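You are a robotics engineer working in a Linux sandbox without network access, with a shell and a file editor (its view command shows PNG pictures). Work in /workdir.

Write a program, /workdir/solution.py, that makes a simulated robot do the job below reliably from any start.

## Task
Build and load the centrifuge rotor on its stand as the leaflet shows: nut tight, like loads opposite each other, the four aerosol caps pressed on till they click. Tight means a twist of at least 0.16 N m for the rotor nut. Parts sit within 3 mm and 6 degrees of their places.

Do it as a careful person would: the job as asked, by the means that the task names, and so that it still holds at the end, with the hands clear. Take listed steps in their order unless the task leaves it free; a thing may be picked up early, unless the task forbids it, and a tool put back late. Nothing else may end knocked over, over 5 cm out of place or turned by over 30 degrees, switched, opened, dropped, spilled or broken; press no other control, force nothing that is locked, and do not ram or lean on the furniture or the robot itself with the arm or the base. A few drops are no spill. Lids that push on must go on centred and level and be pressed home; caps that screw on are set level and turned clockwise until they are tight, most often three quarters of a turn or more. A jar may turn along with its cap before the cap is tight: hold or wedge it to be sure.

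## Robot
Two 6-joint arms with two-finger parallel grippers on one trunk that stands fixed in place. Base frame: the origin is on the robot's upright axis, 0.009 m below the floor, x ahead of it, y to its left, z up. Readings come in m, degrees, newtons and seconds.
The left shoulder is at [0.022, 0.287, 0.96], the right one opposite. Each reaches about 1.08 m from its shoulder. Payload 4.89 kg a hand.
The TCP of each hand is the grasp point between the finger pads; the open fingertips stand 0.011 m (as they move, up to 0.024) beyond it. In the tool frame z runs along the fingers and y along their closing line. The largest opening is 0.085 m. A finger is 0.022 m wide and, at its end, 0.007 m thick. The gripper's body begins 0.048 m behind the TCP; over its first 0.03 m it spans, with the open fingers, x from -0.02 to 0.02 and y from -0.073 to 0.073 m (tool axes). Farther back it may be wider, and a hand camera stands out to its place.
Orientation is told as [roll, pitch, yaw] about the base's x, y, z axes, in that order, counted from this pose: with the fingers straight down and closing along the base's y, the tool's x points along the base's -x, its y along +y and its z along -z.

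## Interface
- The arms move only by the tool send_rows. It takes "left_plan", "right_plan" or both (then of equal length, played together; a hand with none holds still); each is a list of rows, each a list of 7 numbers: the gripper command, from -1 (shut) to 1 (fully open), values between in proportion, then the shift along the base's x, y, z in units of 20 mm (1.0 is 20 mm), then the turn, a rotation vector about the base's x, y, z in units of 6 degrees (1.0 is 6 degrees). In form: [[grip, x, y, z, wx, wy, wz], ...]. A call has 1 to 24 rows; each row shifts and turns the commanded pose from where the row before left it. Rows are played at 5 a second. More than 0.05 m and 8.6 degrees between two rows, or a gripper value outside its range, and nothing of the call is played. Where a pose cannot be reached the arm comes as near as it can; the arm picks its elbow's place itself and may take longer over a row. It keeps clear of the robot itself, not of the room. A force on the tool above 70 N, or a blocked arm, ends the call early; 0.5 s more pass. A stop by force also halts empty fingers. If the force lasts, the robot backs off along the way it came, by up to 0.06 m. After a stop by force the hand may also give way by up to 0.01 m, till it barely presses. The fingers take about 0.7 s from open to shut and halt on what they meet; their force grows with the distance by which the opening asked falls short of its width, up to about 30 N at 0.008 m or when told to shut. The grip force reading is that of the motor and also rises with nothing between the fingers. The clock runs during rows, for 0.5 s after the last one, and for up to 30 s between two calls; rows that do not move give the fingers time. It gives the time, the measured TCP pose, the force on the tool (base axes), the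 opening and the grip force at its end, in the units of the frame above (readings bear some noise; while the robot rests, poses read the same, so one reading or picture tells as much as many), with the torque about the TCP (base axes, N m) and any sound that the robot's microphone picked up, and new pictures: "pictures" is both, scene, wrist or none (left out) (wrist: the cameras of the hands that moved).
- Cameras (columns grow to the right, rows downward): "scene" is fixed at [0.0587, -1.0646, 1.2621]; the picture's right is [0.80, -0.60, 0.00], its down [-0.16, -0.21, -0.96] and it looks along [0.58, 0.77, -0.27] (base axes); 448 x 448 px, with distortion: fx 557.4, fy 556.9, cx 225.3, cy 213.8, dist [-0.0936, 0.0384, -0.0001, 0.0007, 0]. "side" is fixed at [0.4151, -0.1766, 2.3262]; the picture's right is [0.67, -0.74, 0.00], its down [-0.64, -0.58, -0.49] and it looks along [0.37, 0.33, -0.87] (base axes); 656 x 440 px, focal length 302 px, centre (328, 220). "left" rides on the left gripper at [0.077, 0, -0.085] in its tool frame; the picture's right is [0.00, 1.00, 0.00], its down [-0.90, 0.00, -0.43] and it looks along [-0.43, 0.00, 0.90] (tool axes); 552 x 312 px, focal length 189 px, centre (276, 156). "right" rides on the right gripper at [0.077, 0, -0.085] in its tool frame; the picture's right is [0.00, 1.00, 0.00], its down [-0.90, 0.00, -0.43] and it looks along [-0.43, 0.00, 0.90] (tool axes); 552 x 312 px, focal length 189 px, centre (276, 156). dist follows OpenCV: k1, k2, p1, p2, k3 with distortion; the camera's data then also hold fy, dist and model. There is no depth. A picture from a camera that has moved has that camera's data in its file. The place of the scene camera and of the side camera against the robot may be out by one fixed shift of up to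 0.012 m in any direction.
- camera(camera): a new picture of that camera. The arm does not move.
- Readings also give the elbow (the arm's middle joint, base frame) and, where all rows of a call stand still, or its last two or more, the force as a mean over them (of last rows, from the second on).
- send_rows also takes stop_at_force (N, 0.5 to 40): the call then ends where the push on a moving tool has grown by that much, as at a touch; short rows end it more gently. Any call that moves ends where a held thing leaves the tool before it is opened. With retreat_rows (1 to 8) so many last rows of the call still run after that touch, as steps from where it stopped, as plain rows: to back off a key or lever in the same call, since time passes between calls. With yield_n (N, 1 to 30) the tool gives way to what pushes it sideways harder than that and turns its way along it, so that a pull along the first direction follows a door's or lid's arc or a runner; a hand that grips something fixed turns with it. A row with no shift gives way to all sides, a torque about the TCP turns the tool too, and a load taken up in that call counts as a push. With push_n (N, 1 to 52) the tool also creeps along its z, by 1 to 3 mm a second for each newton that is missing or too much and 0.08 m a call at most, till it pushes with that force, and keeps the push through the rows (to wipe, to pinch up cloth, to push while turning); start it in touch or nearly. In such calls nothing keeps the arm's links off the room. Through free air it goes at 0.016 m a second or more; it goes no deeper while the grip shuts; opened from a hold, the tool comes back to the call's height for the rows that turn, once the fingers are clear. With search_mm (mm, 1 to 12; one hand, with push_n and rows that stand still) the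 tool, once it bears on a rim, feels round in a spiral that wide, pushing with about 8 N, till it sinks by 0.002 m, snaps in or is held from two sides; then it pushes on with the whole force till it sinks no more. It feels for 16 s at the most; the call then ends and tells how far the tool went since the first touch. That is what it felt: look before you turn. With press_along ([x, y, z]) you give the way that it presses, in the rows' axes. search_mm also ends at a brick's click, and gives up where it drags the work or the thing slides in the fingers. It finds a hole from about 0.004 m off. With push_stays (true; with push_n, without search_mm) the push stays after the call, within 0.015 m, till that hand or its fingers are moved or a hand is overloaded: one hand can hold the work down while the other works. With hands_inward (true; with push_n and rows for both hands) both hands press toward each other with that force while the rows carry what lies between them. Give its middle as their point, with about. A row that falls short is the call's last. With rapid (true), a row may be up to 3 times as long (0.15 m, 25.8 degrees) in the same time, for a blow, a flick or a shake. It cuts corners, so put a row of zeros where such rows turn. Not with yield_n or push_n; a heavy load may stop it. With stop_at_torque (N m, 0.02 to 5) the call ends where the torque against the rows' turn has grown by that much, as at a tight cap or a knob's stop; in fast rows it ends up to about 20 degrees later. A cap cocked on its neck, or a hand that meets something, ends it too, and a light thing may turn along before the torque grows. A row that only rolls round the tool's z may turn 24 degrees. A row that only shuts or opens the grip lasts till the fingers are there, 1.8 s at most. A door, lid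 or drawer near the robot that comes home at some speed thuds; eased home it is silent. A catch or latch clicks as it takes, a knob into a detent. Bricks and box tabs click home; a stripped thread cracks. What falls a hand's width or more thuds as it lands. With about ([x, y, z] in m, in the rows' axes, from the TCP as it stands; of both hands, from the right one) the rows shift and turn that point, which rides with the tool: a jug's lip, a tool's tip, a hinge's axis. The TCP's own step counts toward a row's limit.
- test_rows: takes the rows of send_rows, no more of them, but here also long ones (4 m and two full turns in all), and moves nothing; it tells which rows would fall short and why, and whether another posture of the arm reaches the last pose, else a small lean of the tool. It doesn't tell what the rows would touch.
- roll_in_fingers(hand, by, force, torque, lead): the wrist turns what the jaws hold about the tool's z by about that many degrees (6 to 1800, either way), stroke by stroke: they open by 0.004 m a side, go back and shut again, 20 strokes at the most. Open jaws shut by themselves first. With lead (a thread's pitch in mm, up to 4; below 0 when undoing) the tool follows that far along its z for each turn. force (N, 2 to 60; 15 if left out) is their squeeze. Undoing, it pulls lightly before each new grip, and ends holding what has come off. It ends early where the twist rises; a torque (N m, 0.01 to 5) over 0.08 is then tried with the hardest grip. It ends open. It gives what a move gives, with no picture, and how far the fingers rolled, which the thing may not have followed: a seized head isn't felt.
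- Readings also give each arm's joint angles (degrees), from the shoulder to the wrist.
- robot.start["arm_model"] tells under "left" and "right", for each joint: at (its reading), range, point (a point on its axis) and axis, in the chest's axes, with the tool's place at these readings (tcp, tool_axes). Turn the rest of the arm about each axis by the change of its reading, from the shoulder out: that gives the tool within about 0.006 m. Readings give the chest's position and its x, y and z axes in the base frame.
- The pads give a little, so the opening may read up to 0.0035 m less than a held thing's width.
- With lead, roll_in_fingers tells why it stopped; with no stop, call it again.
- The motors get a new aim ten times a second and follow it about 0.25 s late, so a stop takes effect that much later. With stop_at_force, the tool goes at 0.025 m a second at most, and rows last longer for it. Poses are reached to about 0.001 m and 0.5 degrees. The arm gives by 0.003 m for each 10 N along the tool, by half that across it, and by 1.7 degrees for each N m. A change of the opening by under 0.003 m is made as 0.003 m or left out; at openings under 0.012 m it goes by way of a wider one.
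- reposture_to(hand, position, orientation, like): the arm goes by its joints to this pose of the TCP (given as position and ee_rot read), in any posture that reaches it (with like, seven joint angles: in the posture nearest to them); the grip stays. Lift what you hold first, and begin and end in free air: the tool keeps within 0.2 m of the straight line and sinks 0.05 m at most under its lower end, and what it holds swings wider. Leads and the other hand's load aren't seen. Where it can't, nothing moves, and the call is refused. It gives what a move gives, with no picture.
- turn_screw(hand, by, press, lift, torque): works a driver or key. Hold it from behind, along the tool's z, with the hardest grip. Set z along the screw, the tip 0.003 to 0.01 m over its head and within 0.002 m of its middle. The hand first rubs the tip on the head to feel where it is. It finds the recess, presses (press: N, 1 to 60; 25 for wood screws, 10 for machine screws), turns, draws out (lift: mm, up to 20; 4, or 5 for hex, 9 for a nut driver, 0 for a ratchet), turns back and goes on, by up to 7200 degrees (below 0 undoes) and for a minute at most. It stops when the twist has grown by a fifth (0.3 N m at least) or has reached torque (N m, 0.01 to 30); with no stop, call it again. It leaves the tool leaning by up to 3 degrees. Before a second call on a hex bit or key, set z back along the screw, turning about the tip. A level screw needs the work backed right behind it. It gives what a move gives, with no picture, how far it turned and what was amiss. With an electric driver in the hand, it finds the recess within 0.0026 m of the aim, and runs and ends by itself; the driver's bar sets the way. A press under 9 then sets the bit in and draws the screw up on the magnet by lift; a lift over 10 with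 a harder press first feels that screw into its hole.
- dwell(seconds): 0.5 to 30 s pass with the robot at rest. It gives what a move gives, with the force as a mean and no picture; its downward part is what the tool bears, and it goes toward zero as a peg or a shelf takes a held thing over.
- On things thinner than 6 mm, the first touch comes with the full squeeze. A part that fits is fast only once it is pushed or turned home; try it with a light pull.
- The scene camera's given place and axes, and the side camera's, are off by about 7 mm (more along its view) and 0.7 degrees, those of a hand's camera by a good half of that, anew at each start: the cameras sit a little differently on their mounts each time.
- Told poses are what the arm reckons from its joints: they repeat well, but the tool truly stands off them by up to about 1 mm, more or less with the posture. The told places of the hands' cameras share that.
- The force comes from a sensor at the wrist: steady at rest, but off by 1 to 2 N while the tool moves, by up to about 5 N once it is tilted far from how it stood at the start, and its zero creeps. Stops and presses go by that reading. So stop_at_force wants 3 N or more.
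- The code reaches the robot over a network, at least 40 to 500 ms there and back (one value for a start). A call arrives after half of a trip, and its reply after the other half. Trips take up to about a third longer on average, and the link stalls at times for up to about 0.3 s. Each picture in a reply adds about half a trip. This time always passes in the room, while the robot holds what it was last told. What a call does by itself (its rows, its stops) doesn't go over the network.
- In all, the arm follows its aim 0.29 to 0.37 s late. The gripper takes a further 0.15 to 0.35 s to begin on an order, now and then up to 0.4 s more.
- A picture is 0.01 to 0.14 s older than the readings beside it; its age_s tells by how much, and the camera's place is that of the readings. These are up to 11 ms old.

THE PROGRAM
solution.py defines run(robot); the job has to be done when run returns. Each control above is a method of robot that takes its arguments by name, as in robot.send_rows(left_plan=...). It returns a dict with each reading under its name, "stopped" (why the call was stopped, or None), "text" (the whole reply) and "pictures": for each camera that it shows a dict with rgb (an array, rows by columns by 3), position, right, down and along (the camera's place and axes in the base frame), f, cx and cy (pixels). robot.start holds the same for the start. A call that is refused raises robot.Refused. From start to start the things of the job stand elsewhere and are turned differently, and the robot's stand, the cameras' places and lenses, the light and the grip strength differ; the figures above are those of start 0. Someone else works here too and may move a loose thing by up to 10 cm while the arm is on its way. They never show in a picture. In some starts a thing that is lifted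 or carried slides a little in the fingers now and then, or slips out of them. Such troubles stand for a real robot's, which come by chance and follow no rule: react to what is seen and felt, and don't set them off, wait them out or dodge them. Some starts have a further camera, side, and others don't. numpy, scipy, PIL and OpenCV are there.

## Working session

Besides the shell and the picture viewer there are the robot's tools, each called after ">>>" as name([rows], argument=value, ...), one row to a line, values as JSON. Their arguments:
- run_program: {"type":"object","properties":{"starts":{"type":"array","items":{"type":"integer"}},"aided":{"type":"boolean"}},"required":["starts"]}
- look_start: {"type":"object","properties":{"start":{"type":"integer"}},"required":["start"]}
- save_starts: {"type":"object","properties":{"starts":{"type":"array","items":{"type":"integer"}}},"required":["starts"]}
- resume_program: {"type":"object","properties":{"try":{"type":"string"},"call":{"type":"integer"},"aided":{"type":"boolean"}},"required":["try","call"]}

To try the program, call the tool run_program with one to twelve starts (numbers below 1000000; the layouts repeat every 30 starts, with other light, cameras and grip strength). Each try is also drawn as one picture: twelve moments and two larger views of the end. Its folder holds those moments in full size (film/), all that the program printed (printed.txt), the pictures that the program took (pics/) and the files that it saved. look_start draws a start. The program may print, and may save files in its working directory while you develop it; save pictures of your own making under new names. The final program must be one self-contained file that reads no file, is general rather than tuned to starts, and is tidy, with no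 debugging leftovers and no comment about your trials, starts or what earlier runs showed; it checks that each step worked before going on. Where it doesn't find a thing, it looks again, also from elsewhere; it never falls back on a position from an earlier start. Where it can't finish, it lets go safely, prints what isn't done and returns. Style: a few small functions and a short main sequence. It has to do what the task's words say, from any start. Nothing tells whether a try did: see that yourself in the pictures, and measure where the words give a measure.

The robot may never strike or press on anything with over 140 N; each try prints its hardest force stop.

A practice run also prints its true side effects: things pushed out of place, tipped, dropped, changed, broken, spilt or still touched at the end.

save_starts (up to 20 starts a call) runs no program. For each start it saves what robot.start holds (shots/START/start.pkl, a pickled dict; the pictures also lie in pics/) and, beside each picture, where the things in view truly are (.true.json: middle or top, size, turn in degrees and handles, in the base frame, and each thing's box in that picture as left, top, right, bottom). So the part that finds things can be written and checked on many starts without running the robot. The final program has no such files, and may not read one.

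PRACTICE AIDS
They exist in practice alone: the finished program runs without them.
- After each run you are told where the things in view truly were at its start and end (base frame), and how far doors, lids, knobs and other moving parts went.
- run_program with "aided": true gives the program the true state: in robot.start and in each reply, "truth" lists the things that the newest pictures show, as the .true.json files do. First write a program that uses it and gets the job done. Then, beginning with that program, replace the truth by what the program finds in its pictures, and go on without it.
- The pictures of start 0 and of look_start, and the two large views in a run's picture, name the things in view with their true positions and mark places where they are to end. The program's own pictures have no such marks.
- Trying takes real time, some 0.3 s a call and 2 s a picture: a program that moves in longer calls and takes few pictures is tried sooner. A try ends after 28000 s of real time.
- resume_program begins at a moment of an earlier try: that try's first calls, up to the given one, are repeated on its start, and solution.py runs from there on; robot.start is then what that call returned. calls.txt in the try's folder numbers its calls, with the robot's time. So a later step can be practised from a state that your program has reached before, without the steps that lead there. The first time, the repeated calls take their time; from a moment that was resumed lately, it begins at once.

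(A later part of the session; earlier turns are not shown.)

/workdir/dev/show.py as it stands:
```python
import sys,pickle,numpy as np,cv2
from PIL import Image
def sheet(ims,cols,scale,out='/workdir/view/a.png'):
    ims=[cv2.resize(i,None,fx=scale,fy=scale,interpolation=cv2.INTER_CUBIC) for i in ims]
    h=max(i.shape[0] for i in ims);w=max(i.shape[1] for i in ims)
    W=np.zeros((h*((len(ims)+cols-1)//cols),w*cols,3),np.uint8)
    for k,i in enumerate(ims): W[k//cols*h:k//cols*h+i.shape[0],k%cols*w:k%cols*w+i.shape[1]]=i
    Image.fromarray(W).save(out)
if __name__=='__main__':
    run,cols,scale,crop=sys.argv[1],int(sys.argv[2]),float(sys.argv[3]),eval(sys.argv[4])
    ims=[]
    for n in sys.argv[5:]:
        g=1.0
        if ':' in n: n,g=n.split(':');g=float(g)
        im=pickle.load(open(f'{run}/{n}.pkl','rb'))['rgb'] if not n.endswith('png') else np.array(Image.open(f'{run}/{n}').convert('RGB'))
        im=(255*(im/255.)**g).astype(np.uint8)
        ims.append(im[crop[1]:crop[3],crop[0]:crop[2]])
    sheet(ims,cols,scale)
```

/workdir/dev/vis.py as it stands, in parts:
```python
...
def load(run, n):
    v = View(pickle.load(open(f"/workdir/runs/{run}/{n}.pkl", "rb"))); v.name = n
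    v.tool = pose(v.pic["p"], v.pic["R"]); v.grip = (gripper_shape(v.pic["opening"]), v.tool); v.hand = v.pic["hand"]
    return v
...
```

>>> run_program(starts=[1,3,6,8,9,24], aided=true)

```text
start 1: the program ran to its end; ended at 54 s after 34 calls; force stops 0; side effects: none; picture: runs/008_start1/film.png
truly, at the start (base frame, m): rotor stand middle [0.889, -0.026, 0.793], turned -89.0 degrees; rotor cross middle [0.912, -0.339, 0.761], turned -161.0 degrees; rotor bucket middle [0.923, 0.153, 0.775], turned -105.0 degrees; yellow tube adapter middle [0.694, 0.111, 0.779], turned 54.0 degrees; short yellow sample tube middle [0.758, -0.224, 0.784], turned -89.0 degrees; short yellow sample tube middle [0.759, -0.262, 0.784], turned -89.0 degrees; rotor bucket middle [0.975, 0.26, 0.775], turned -153.0 degrees; red tube adapter middle [0.736, -0.1, 0.779], turned 30.0 degrees; long red sample tube middle [0.76, -0.3, 0.796], turned -89.0 degrees; rotor bucket middle [0.675, 0.316, 0.775], turned 169.0 degrees; yellow tube adapter middle [0.898, 0.231, 0.779], turned -103.0 degrees; short yellow sample tube middle [0.76, -0.338, 0.784], turned -89.0 degrees; short yellow sample tube middle [0.761, -0.376, 0.784], turned -89.0 degrees; rotor bucket middle [0.853, 0.349, 0.775], turned -145.0 degrees; red tube adapter middle [1.03, 0.171, 0.779], turned -128.0 degrees; long red sample tube middle [0.762, -0.414, 0.796], turned -89.0 degrees
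truly, at the end (base frame, m): rotor stand middle [0.889, -0.026, 0.793], turned -89.0 degrees; rotor cross middle [0.912, -0.339, 0.761], turned -161.0 degrees; rotor bucket middle [0.923, 0.153, 0.775], turned -105.0 degrees; yellow tube adapter middle [0.694, 0.111, 0.779], turned 54.0 degrees; short yellow sample tube middle [0.758, -0.224, 0.784], turned -89.0 degrees; short yellow sample tube middle [0.759, -0.262, 0.784], turned -89.0 degrees; rotor bucket middle [0.975, 0.26, 0.775], turned -153.0 degrees; red tube adapter middle [0.736, -0.1, 0.779], turned 30.0 degrees; long red sample tube middle [0.76, -0.3, 0.796], turned -89.0 degrees; rotor bucket middle [0.675, 0.316, 0.775], turned 169.0 degrees; yellow tube adapter middle [0.898, 0.231, 0.779], turned -103.0 degrees; short yellow sample tube middle [0.76, -0.338, 0.784], turned -89.0 degrees; short yellow sample tube middle [0.761, -0.376, 0.784], turned -89.0 degrees; rotor bucket middle [0.853, 0.349, 0.775], turned -145.0 degrees; red tube adapter middle [1.03, 0.171, 0.779], turned -128.0 degrees; long red sample tube middle [0.762, -0.414, 0.796], turned -89.0 degrees

start 3: the program ran to its end; ended at 60 s after 34 calls; force stops 0; side effects: none; picture: runs/008_start3/film.png
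truly, at the start (base frame, m): rotor stand middle [0.883, 0.209, 0.801], turned -84.0 degrees; rotor cross middle [0.943, -0.044, 0.77], turned 112.0 degrees; rotor bucket middle [0.683, 0.273, 0.784], turned 55.0 degrees; yellow tube adapter middle [1.051, 0.136, 0.788], turned 179.0 degrees; short yellow sample tube middle [0.77, 0.0, 0.793], turned -84.0 degrees; short yellow sample tube middle [0.774, -0.038, 0.793], turned -84.0 degrees; rotor bucket middle [0.839, 0.547, 0.784], turned -10.0 degrees; red tube adapter middle [0.753, 0.511, 0.788], turned 72.0 degrees; long red sample tube middle [0.778, -0.075, 0.805], turned -84.0 degrees; rotor bucket middle [0.659, 0.563, 0.784], turned 20.0 degrees; yellow tube adapter middle [0.885, 0.384, 0.788], turned -21.0 degrees; short yellow sample tube middle [0.782, -0.113, 0.793], turned -84.0 degrees; short yellow sample tube middle [0.786, -0.151, 0.793], turned -84.0 degrees; rotor bucket middle [1.105, 0.569, 0.784], turned -37.0 degrees; red tube adapter middle [0.78, 0.383, 0.788], turned -30.0 degrees; long red sample tube middle [0.79, -0.189, 0.805], turned -84.0 degrees
truly, at the end (base frame, m): rotor stand middle [0.883, 0.209, 0.801], turned -84.0 degrees; rotor cross middle [0.943, -0.044, 0.77], turned 112.0 degrees; rotor bucket middle [0.683, 0.273, 0.784], turned 55.0 degrees; yellow tube adapter middle [1.051, 0.136, 0.788], turned 179.0 degrees; short yellow sample tube middle [0.77, 0.0, 0.793], turned -84.0 degrees; short yellow sample tube middle [0.774, -0.038, 0.793], turned -84.0 degrees; rotor bucket middle [0.839, 0.547, 0.784], turned -10.0 degrees; red tube adapter middle [0.753, 0.511, 0.788], turned 72.0 degrees; long red sample tube middle [0.778, -0.075, 0.805], turned -84.0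 degrees; rotor bucket middle [0.659, 0.563, 0.784], turned 20.0 degrees; yellow tube adapter middle [0.885, 0.384, 0.788], turned -21.0 degrees; short yellow sample tube middle [0.782, -0.113, 0.793], turned -84.0 degrees; short yellow sample tube middle [0.786, -0.151, 0.793], turned -84.0 degrees; rotor bucket middle [1.105, 0.569, 0.784], turned -37.0 degrees; red tube adapter middle [0.78, 0.383, 0.788], turned -30.0 degrees; long red sample tube middle [0.79, -0.189, 0.805], turned -84.0 degrees

start 6: the program ran to its end; ended at 67 s after 34 calls; force stops 0; side effects: none; picture: runs/008_start6/film.png
truly, at the start (base frame, m): rotor stand middle [0.956, 0.03, 0.785], turned 92.0 degrees; rotor cross middle [0.963, -0.239, 0.754], turned 94.0 degrees; rotor bucket middle [1.008, 0.201, 0.768], turned -98.0 degrees; yellow tube adapter middle [0.742, -0.026, 0.772], turned -31.0 degrees; short yellow sample tube middle [0.783, -0.143, 0.777], turned -83.0 degrees; short yellow sample tube middle [0.788, -0.181, 0.777], turned -83.0 degrees; rotor bucket middle [1.099, 0.43, 0.768], turned 11.0 degrees; red tube adapter middle [0.693, 0.327, 0.772], turned -114.0 degrees; long red sample tube middle [0.792, -0.219, 0.789], turned -83.0 degrees; rotor bucket middle [0.94, 0.304, 0.768], turned -33.0 degrees; yellow tube adapter middle [0.82, 0.459, 0.772], turned 74.0 degrees; short yellow sample tube middle [0.797, -0.256, 0.777], turned -83.0 degrees; short yellow sample tube middle [0.801, -0.294, 0.777], turned -83.0 degrees; rotor bucket middle [0.939, 0.423, 0.768], turned -110.0 degrees; red tube adapter middle [0.754, 0.136, 0.772], turned -178.0 degrees; long red sample tube middle [0.806, -0.332, 0.789], turned -83.0 degrees
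truly, at the end (base frame, m): rotor stand middle [0.956, 0.03, 0.785], turned 92.0 degrees; rotor cross middle [0.963, -0.239, 0.754], turned 94.0 degrees; rotor bucket middle [1.008, 0.201, 0.768], turned -98.0 degrees; yellow tube adapter middle [0.742, -0.026, 0.772], turned -31.0 degrees; short yellow sample tube middle [0.783, -0.143, 0.777], turned -83.0 degrees; short yellow sample tube middle [0.788, -0.181, 0.777], turned -83.0 degrees; rotor bucket middle [1.099, 0.43, 0.768], turned 11.0 degrees; red tube adapter middle [0.693, 0.327, 0.772], turned -114.0 degrees; long red sample tube middle [0.792, -0.219, 0.789], turned -83.0 degrees; rotor bucket middle [0.94, 0.304, 0.768], turned -33.0 degrees; yellow tube adapter middle [0.82, 0.459, 0.772], turned 74.0 degrees; short yellow sample tube middle [0.797, -0.256, 0.777], turned -83.0 degrees; short yellow sample tube middle [0.801, -0.294, 0.777], turned -83.0 degrees; rotor bucket middle [0.939, 0.423, 0.768], turned -110.0 degrees; red tube adapter middle [0.754, 0.136, 0.772], turned -178.0 degrees; long red sample tube middle [0.806, -0.332, 0.789], turned -83.0 degrees

start 8: the program ran to its end; ended at 55 s after 34 calls; force stops 0; side effects: none; picture: runs/008_start8/film.png
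truly, at the start (base frame, m): rotor stand middle [0.897, -0.088, 0.793], turned -98.0 degrees; rotor cross middle [0.861, -0.321, 0.761], turned -174.0 degrees; rotor bucket middle [0.994, 0.067, 0.775], turned -92.0 degrees; yellow tube adapter middle [0.895, 0.069, 0.78], turned 19.0 degrees; short yellow sample tube middle [0.695, -0.233, 0.784], turned -94.0 degrees; short yellow sample tube middle [0.692, -0.271, 0.784], turned -94.0 degrees; rotor bucket middle [0.847, 0.16, 0.775], turned 129.0 degrees; red tube adapter middle [0.737, 0.043, 0.78], turned 54.0 degrees; long red sample tube middle [0.689, -0.309, 0.797], turned -94.0 degrees; rotor bucket middle [0.658, 0.109, 0.775], turned -3.0 degrees; yellow tube adapter middle [0.862, 0.295, 0.78], turned -78.0 degrees; short yellow sample tube middle [0.687, -0.347, 0.784], turned -94.0 degrees; short yellow sample tube middle [0.684, -0.385, 0.784], turned -94.0 degrees; rotor bucket middle [0.946, 0.317, 0.775], turned -59.0 degrees; red tube adapter middle [1.017, 0.17, 0.78], turned 53.0 degrees; long red sample tube middle [0.681, -0.423, 0.797], turned -94.0 degrees
truly, at the end (base frame, m): rotor stand middle [0.897, -0.088, 0.793], turned -98.0 degrees; rotor cross middle [0.861, -0.321, 0.761], turned -174.0 degrees; rotor bucket middle [0.994, 0.067, 0.775], turned -92.0 degrees; yellow tube adapter middle [0.895, 0.069, 0.78], turned 19.0 degrees; short yellow sample tube middle [0.695, -0.233, 0.784], turned -94.0 degrees; short yellow sample tube middle [0.692, -0.271, 0.784], turned -94.0 degrees; rotor bucket middle [0.847, 0.16, 0.775], turned 129.0 degrees; red tube adapter middle [0.737, 0.043, 0.78], turned 54.0 degrees; long red sample tube middle [0.689, -0.309, 0.797], turned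 -94.0 degrees; rotor bucket middle [0.658, 0.109, 0.775], turned -3.0 degrees; yellow tube adapter middle [0.862, 0.295, 0.78], turned -78.0 degrees; short yellow sample tube middle [0.687, -0.347, 0.784], turned -94.0 degrees; short yellow sample tube middle [0.684, -0.385, 0.784], turned -94.0 degrees; rotor bucket middle [0.946, 0.317, 0.775], turned -59.0 degrees; red tube adapter middle [1.017, 0.17, 0.78], turned 53.0 degrees; long red sample tube middle [0.681, -0.423, 0.797], turned -94.0 degrees

start 9: the program ran to its end; ended at 54 s after 34 calls; force stops 0; side effects: none; picture: runs/008_start9/film.png
truly, at the start (base frame, m): rotor stand middle [0.924, 0.131, 0.796], turned 163.0 degrees; rotor cross middle [0.979, -0.167, 0.764], turned 93.0 degrees; rotor bucket middle [0.963, 0.308, 0.778], turned -88.0 degrees; yellow tube adapter middle [0.912, 0.374, 0.782], turned -103.0 degrees; short yellow sample tube middle [0.764, -0.054, 0.787], turned -88.0 degrees; short yellow sample tube middle [0.765, -0.092, 0.787], turned -88.0 degrees; rotor bucket middle [1.042, 0.344, 0.778], turned 2.0 degrees; red tube adapter middle [0.815, 0.308, 0.782], turned 46.0 degrees; long red sample tube middle [0.767, -0.13, 0.799], turned -88.0 degrees; rotor bucket middle [0.941, 0.451, 0.778], turned -94.0 degrees; yellow tube adapter middle [0.792, 0.439, 0.782], turned -104.0 degrees; short yellow sample tube middle [0.768, -0.168, 0.787], turned -88.0 degrees; short yellow sample tube middle [0.769, -0.206, 0.787], turned -88.0 degrees; rotor bucket middle [1.049, 0.484, 0.778], turned -150.0 degrees; red tube adapter middle [0.853, 0.507, 0.782], turned 50.0 degrees; long red sample tube middle [0.77, -0.244, 0.799], turned -88.0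 degrees
truly, at the end (base frame, m): rotor stand middle [0.924, 0.131, 0.796], turned 163.0 degrees; rotor cross middle [0.979, -0.167, 0.764], turned 93.0 degrees; rotor bucket middle [0.963, 0.308, 0.778], turned -88.0 degrees; yellow tube adapter middle [0.912, 0.374, 0.782], turned -103.0 degrees; short yellow sample tube middle [0.764, -0.054, 0.787], turned -88.0 degrees; short yellow sample tube middle [0.765, -0.092, 0.787], turned -88.0 degrees; rotor bucket middle [1.042, 0.344, 0.778], turned 2.0 degrees; red tube adapter middle [0.815, 0.308, 0.782], turned 46.0 degrees; long red sample tube middle [0.767, -0.13, 0.799], turned -88.0 degrees; rotor bucket middle [0.941, 0.451, 0.778], turned -94.0 degrees; yellow tube adapter middle [0.792, 0.439, 0.782], turned -104.0 degrees; short yellow sample tube middle [0.768, -0.168, 0.787], turned -88.0 degrees; short yellow sample tube middle [0.769, -0.206, 0.787], turned -88.0 degrees; rotor bucket middle [1.049, 0.484, 0.778], turned -150.0 degrees; red tube adapter middle [0.853, 0.507, 0.782], turned 50.0 degrees; long red sample tube middle [0.77, -0.244, 0.799], turned -88.0 degrees

start 24: the program ran to its end; ended at 64 s after 34 calls; force stops 0; side effects: none; picture: runs/008_start24/film.png
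truly, at the start (base frame, m): rotor stand middle [0.872, -0.143, 0.786], turned -100.0 degrees; rotor cross middle [0.882, -0.478, 0.754], turned 166.0 degrees; rotor bucket middle [0.684, -0.074, 0.768], turned 13.0 degrees; yellow tube adapter middle [0.683, 0.063, 0.772], turned -170.0 degrees; short yellow sample tube middle [0.705, -0.316, 0.777], turned -97.0 degrees; short yellow sample tube middle [0.701, -0.354, 0.777], turned -97.0 degrees; rotor bucket middle [1.04, 0.228, 0.768], turned -3.0 degrees; red tube adapter middle [0.877, 0.119, 0.772], turned 88.0 degrees; long red sample tube middle [0.696, -0.392, 0.79], turned -97.0 degrees; rotor bucket middle [0.97, 0.147, 0.768], turned -103.0 degrees; yellow tube adapter middle [0.895, 0.01, 0.772], turned 49.0 degrees; short yellow sample tube middle [0.691, -0.43, 0.777], turned -97.0 degrees; short yellow sample tube middle [0.687, -0.467, 0.777], turned -97.0 degrees; rotor bucket middle [0.974, 0.002, 0.768], turned 77.0 degrees; red tube adapter middle [0.972, 0.213, 0.772], turned 53.0 degrees; long red sample tube middle [0.682, -0.505, 0.79], turned -97.0 degrees
truly, at the end (base frame, m): rotor stand middle [0.872, -0.143, 0.786], turned -100.0 degrees; rotor cross middle [0.882, -0.478, 0.754], turned 166.0 degrees; rotor bucket middle [0.684, -0.074, 0.768], turned 13.0 degrees; yellow tube adapter middle [0.683, 0.063, 0.772], turned -170.0 degrees; short yellow sample tube middle [0.705, -0.316, 0.777], turned -97.0 degrees; short yellow sample tube middle [0.701, -0.354, 0.777], turned -97.0 degrees; rotor bucket middle [1.04, 0.228, 0.768], turned -3.0 degrees; red tube adapter middle [0.877, 0.119, 0.772], turned 88.0 degrees; long red sample tube middle [0.696, -0.392, 0.79],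 turned -97.0 degrees; rotor bucket middle [0.97, 0.147, 0.768], turned -103.0 degrees; yellow tube adapter middle [0.895, 0.01, 0.772], turned 49.0 degrees; short yellow sample tube middle [0.691, -0.43, 0.777], turned -97.0 degrees; short yellow sample tube middle [0.687, -0.467, 0.777], turned -97.0 degrees; rotor bucket middle [0.974, 0.002, 0.768], turned 77.0 degrees; red tube adapter middle [0.972, 0.213, 0.772], turned 53.0 degrees; long red sample tube middle [0.682, -0.505, 0.79], turned -97.0 degrees
```

```bash
cd /workdir; ls -d runs/*; for d in runs/0{08,09,1}*; do stat -c '%n %y' $d/l0.pkl $d/r6.pkl; done | cut -c1-50
```

```text
runs/003_start3
runs/004_start0
runs/005_start0
runs/006_start0
runs/007_start0
runs/008_start1
runs/008_start24
runs/008_start3
runs/008_start6
runs/008_start8
runs/008_start9
runs/008_start1/l0.pkl 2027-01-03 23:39:20.1818315
runs/008_start1/r6.pkl 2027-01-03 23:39:53.1747319
runs/008_start24/l0.pkl 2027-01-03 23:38:58.953303
runs/008_start24/r6.pkl 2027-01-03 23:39:35.342466
runs/008_start3/l0.pkl 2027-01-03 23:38:58.7889760
runs/008_start3/r6.pkl 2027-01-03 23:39:34.1405944
runs/008_start6/l0.pkl 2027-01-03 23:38:57.7421788
runs/008_start6/r6.pkl 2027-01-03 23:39:36.8821865
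runs/008_start8/l0.pkl 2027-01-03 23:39:20.4295624
runs/008_start8/r6.pkl 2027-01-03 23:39:53.7209039
runs/008_start9/l0.pkl 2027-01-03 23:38:57.1302977
runs/008_start9/r6.pkl 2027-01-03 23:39:29.7989728stat: cannot statx 'runs/009*/l0.pkl': No such file or directory
stat: cannot statx 'runs/009*/r6.pkl': No such file or directory
stat: cannot statx 'runs/01*/l0.pkl': No such file or directory
stat: cannot statx 'runs/01*/r6.pkl': No such file or directory
```

```bash
cd /workdir
cd dev; python3 - <<'E'
from vis import *
from show import sheet
ims=[]
for s,n in [(3,'l2'),(3,'l1'),(6,'l3'),(8,'l5'),(9,'l2'),(24,'l5'),(24,'r2'),(1,'r4'),(9,'r6')]:
    v=load(f'008_start{s}',n); ims.append(v.rgb)
sheet(ims,3,1)
E
```

```text
(no output)
```

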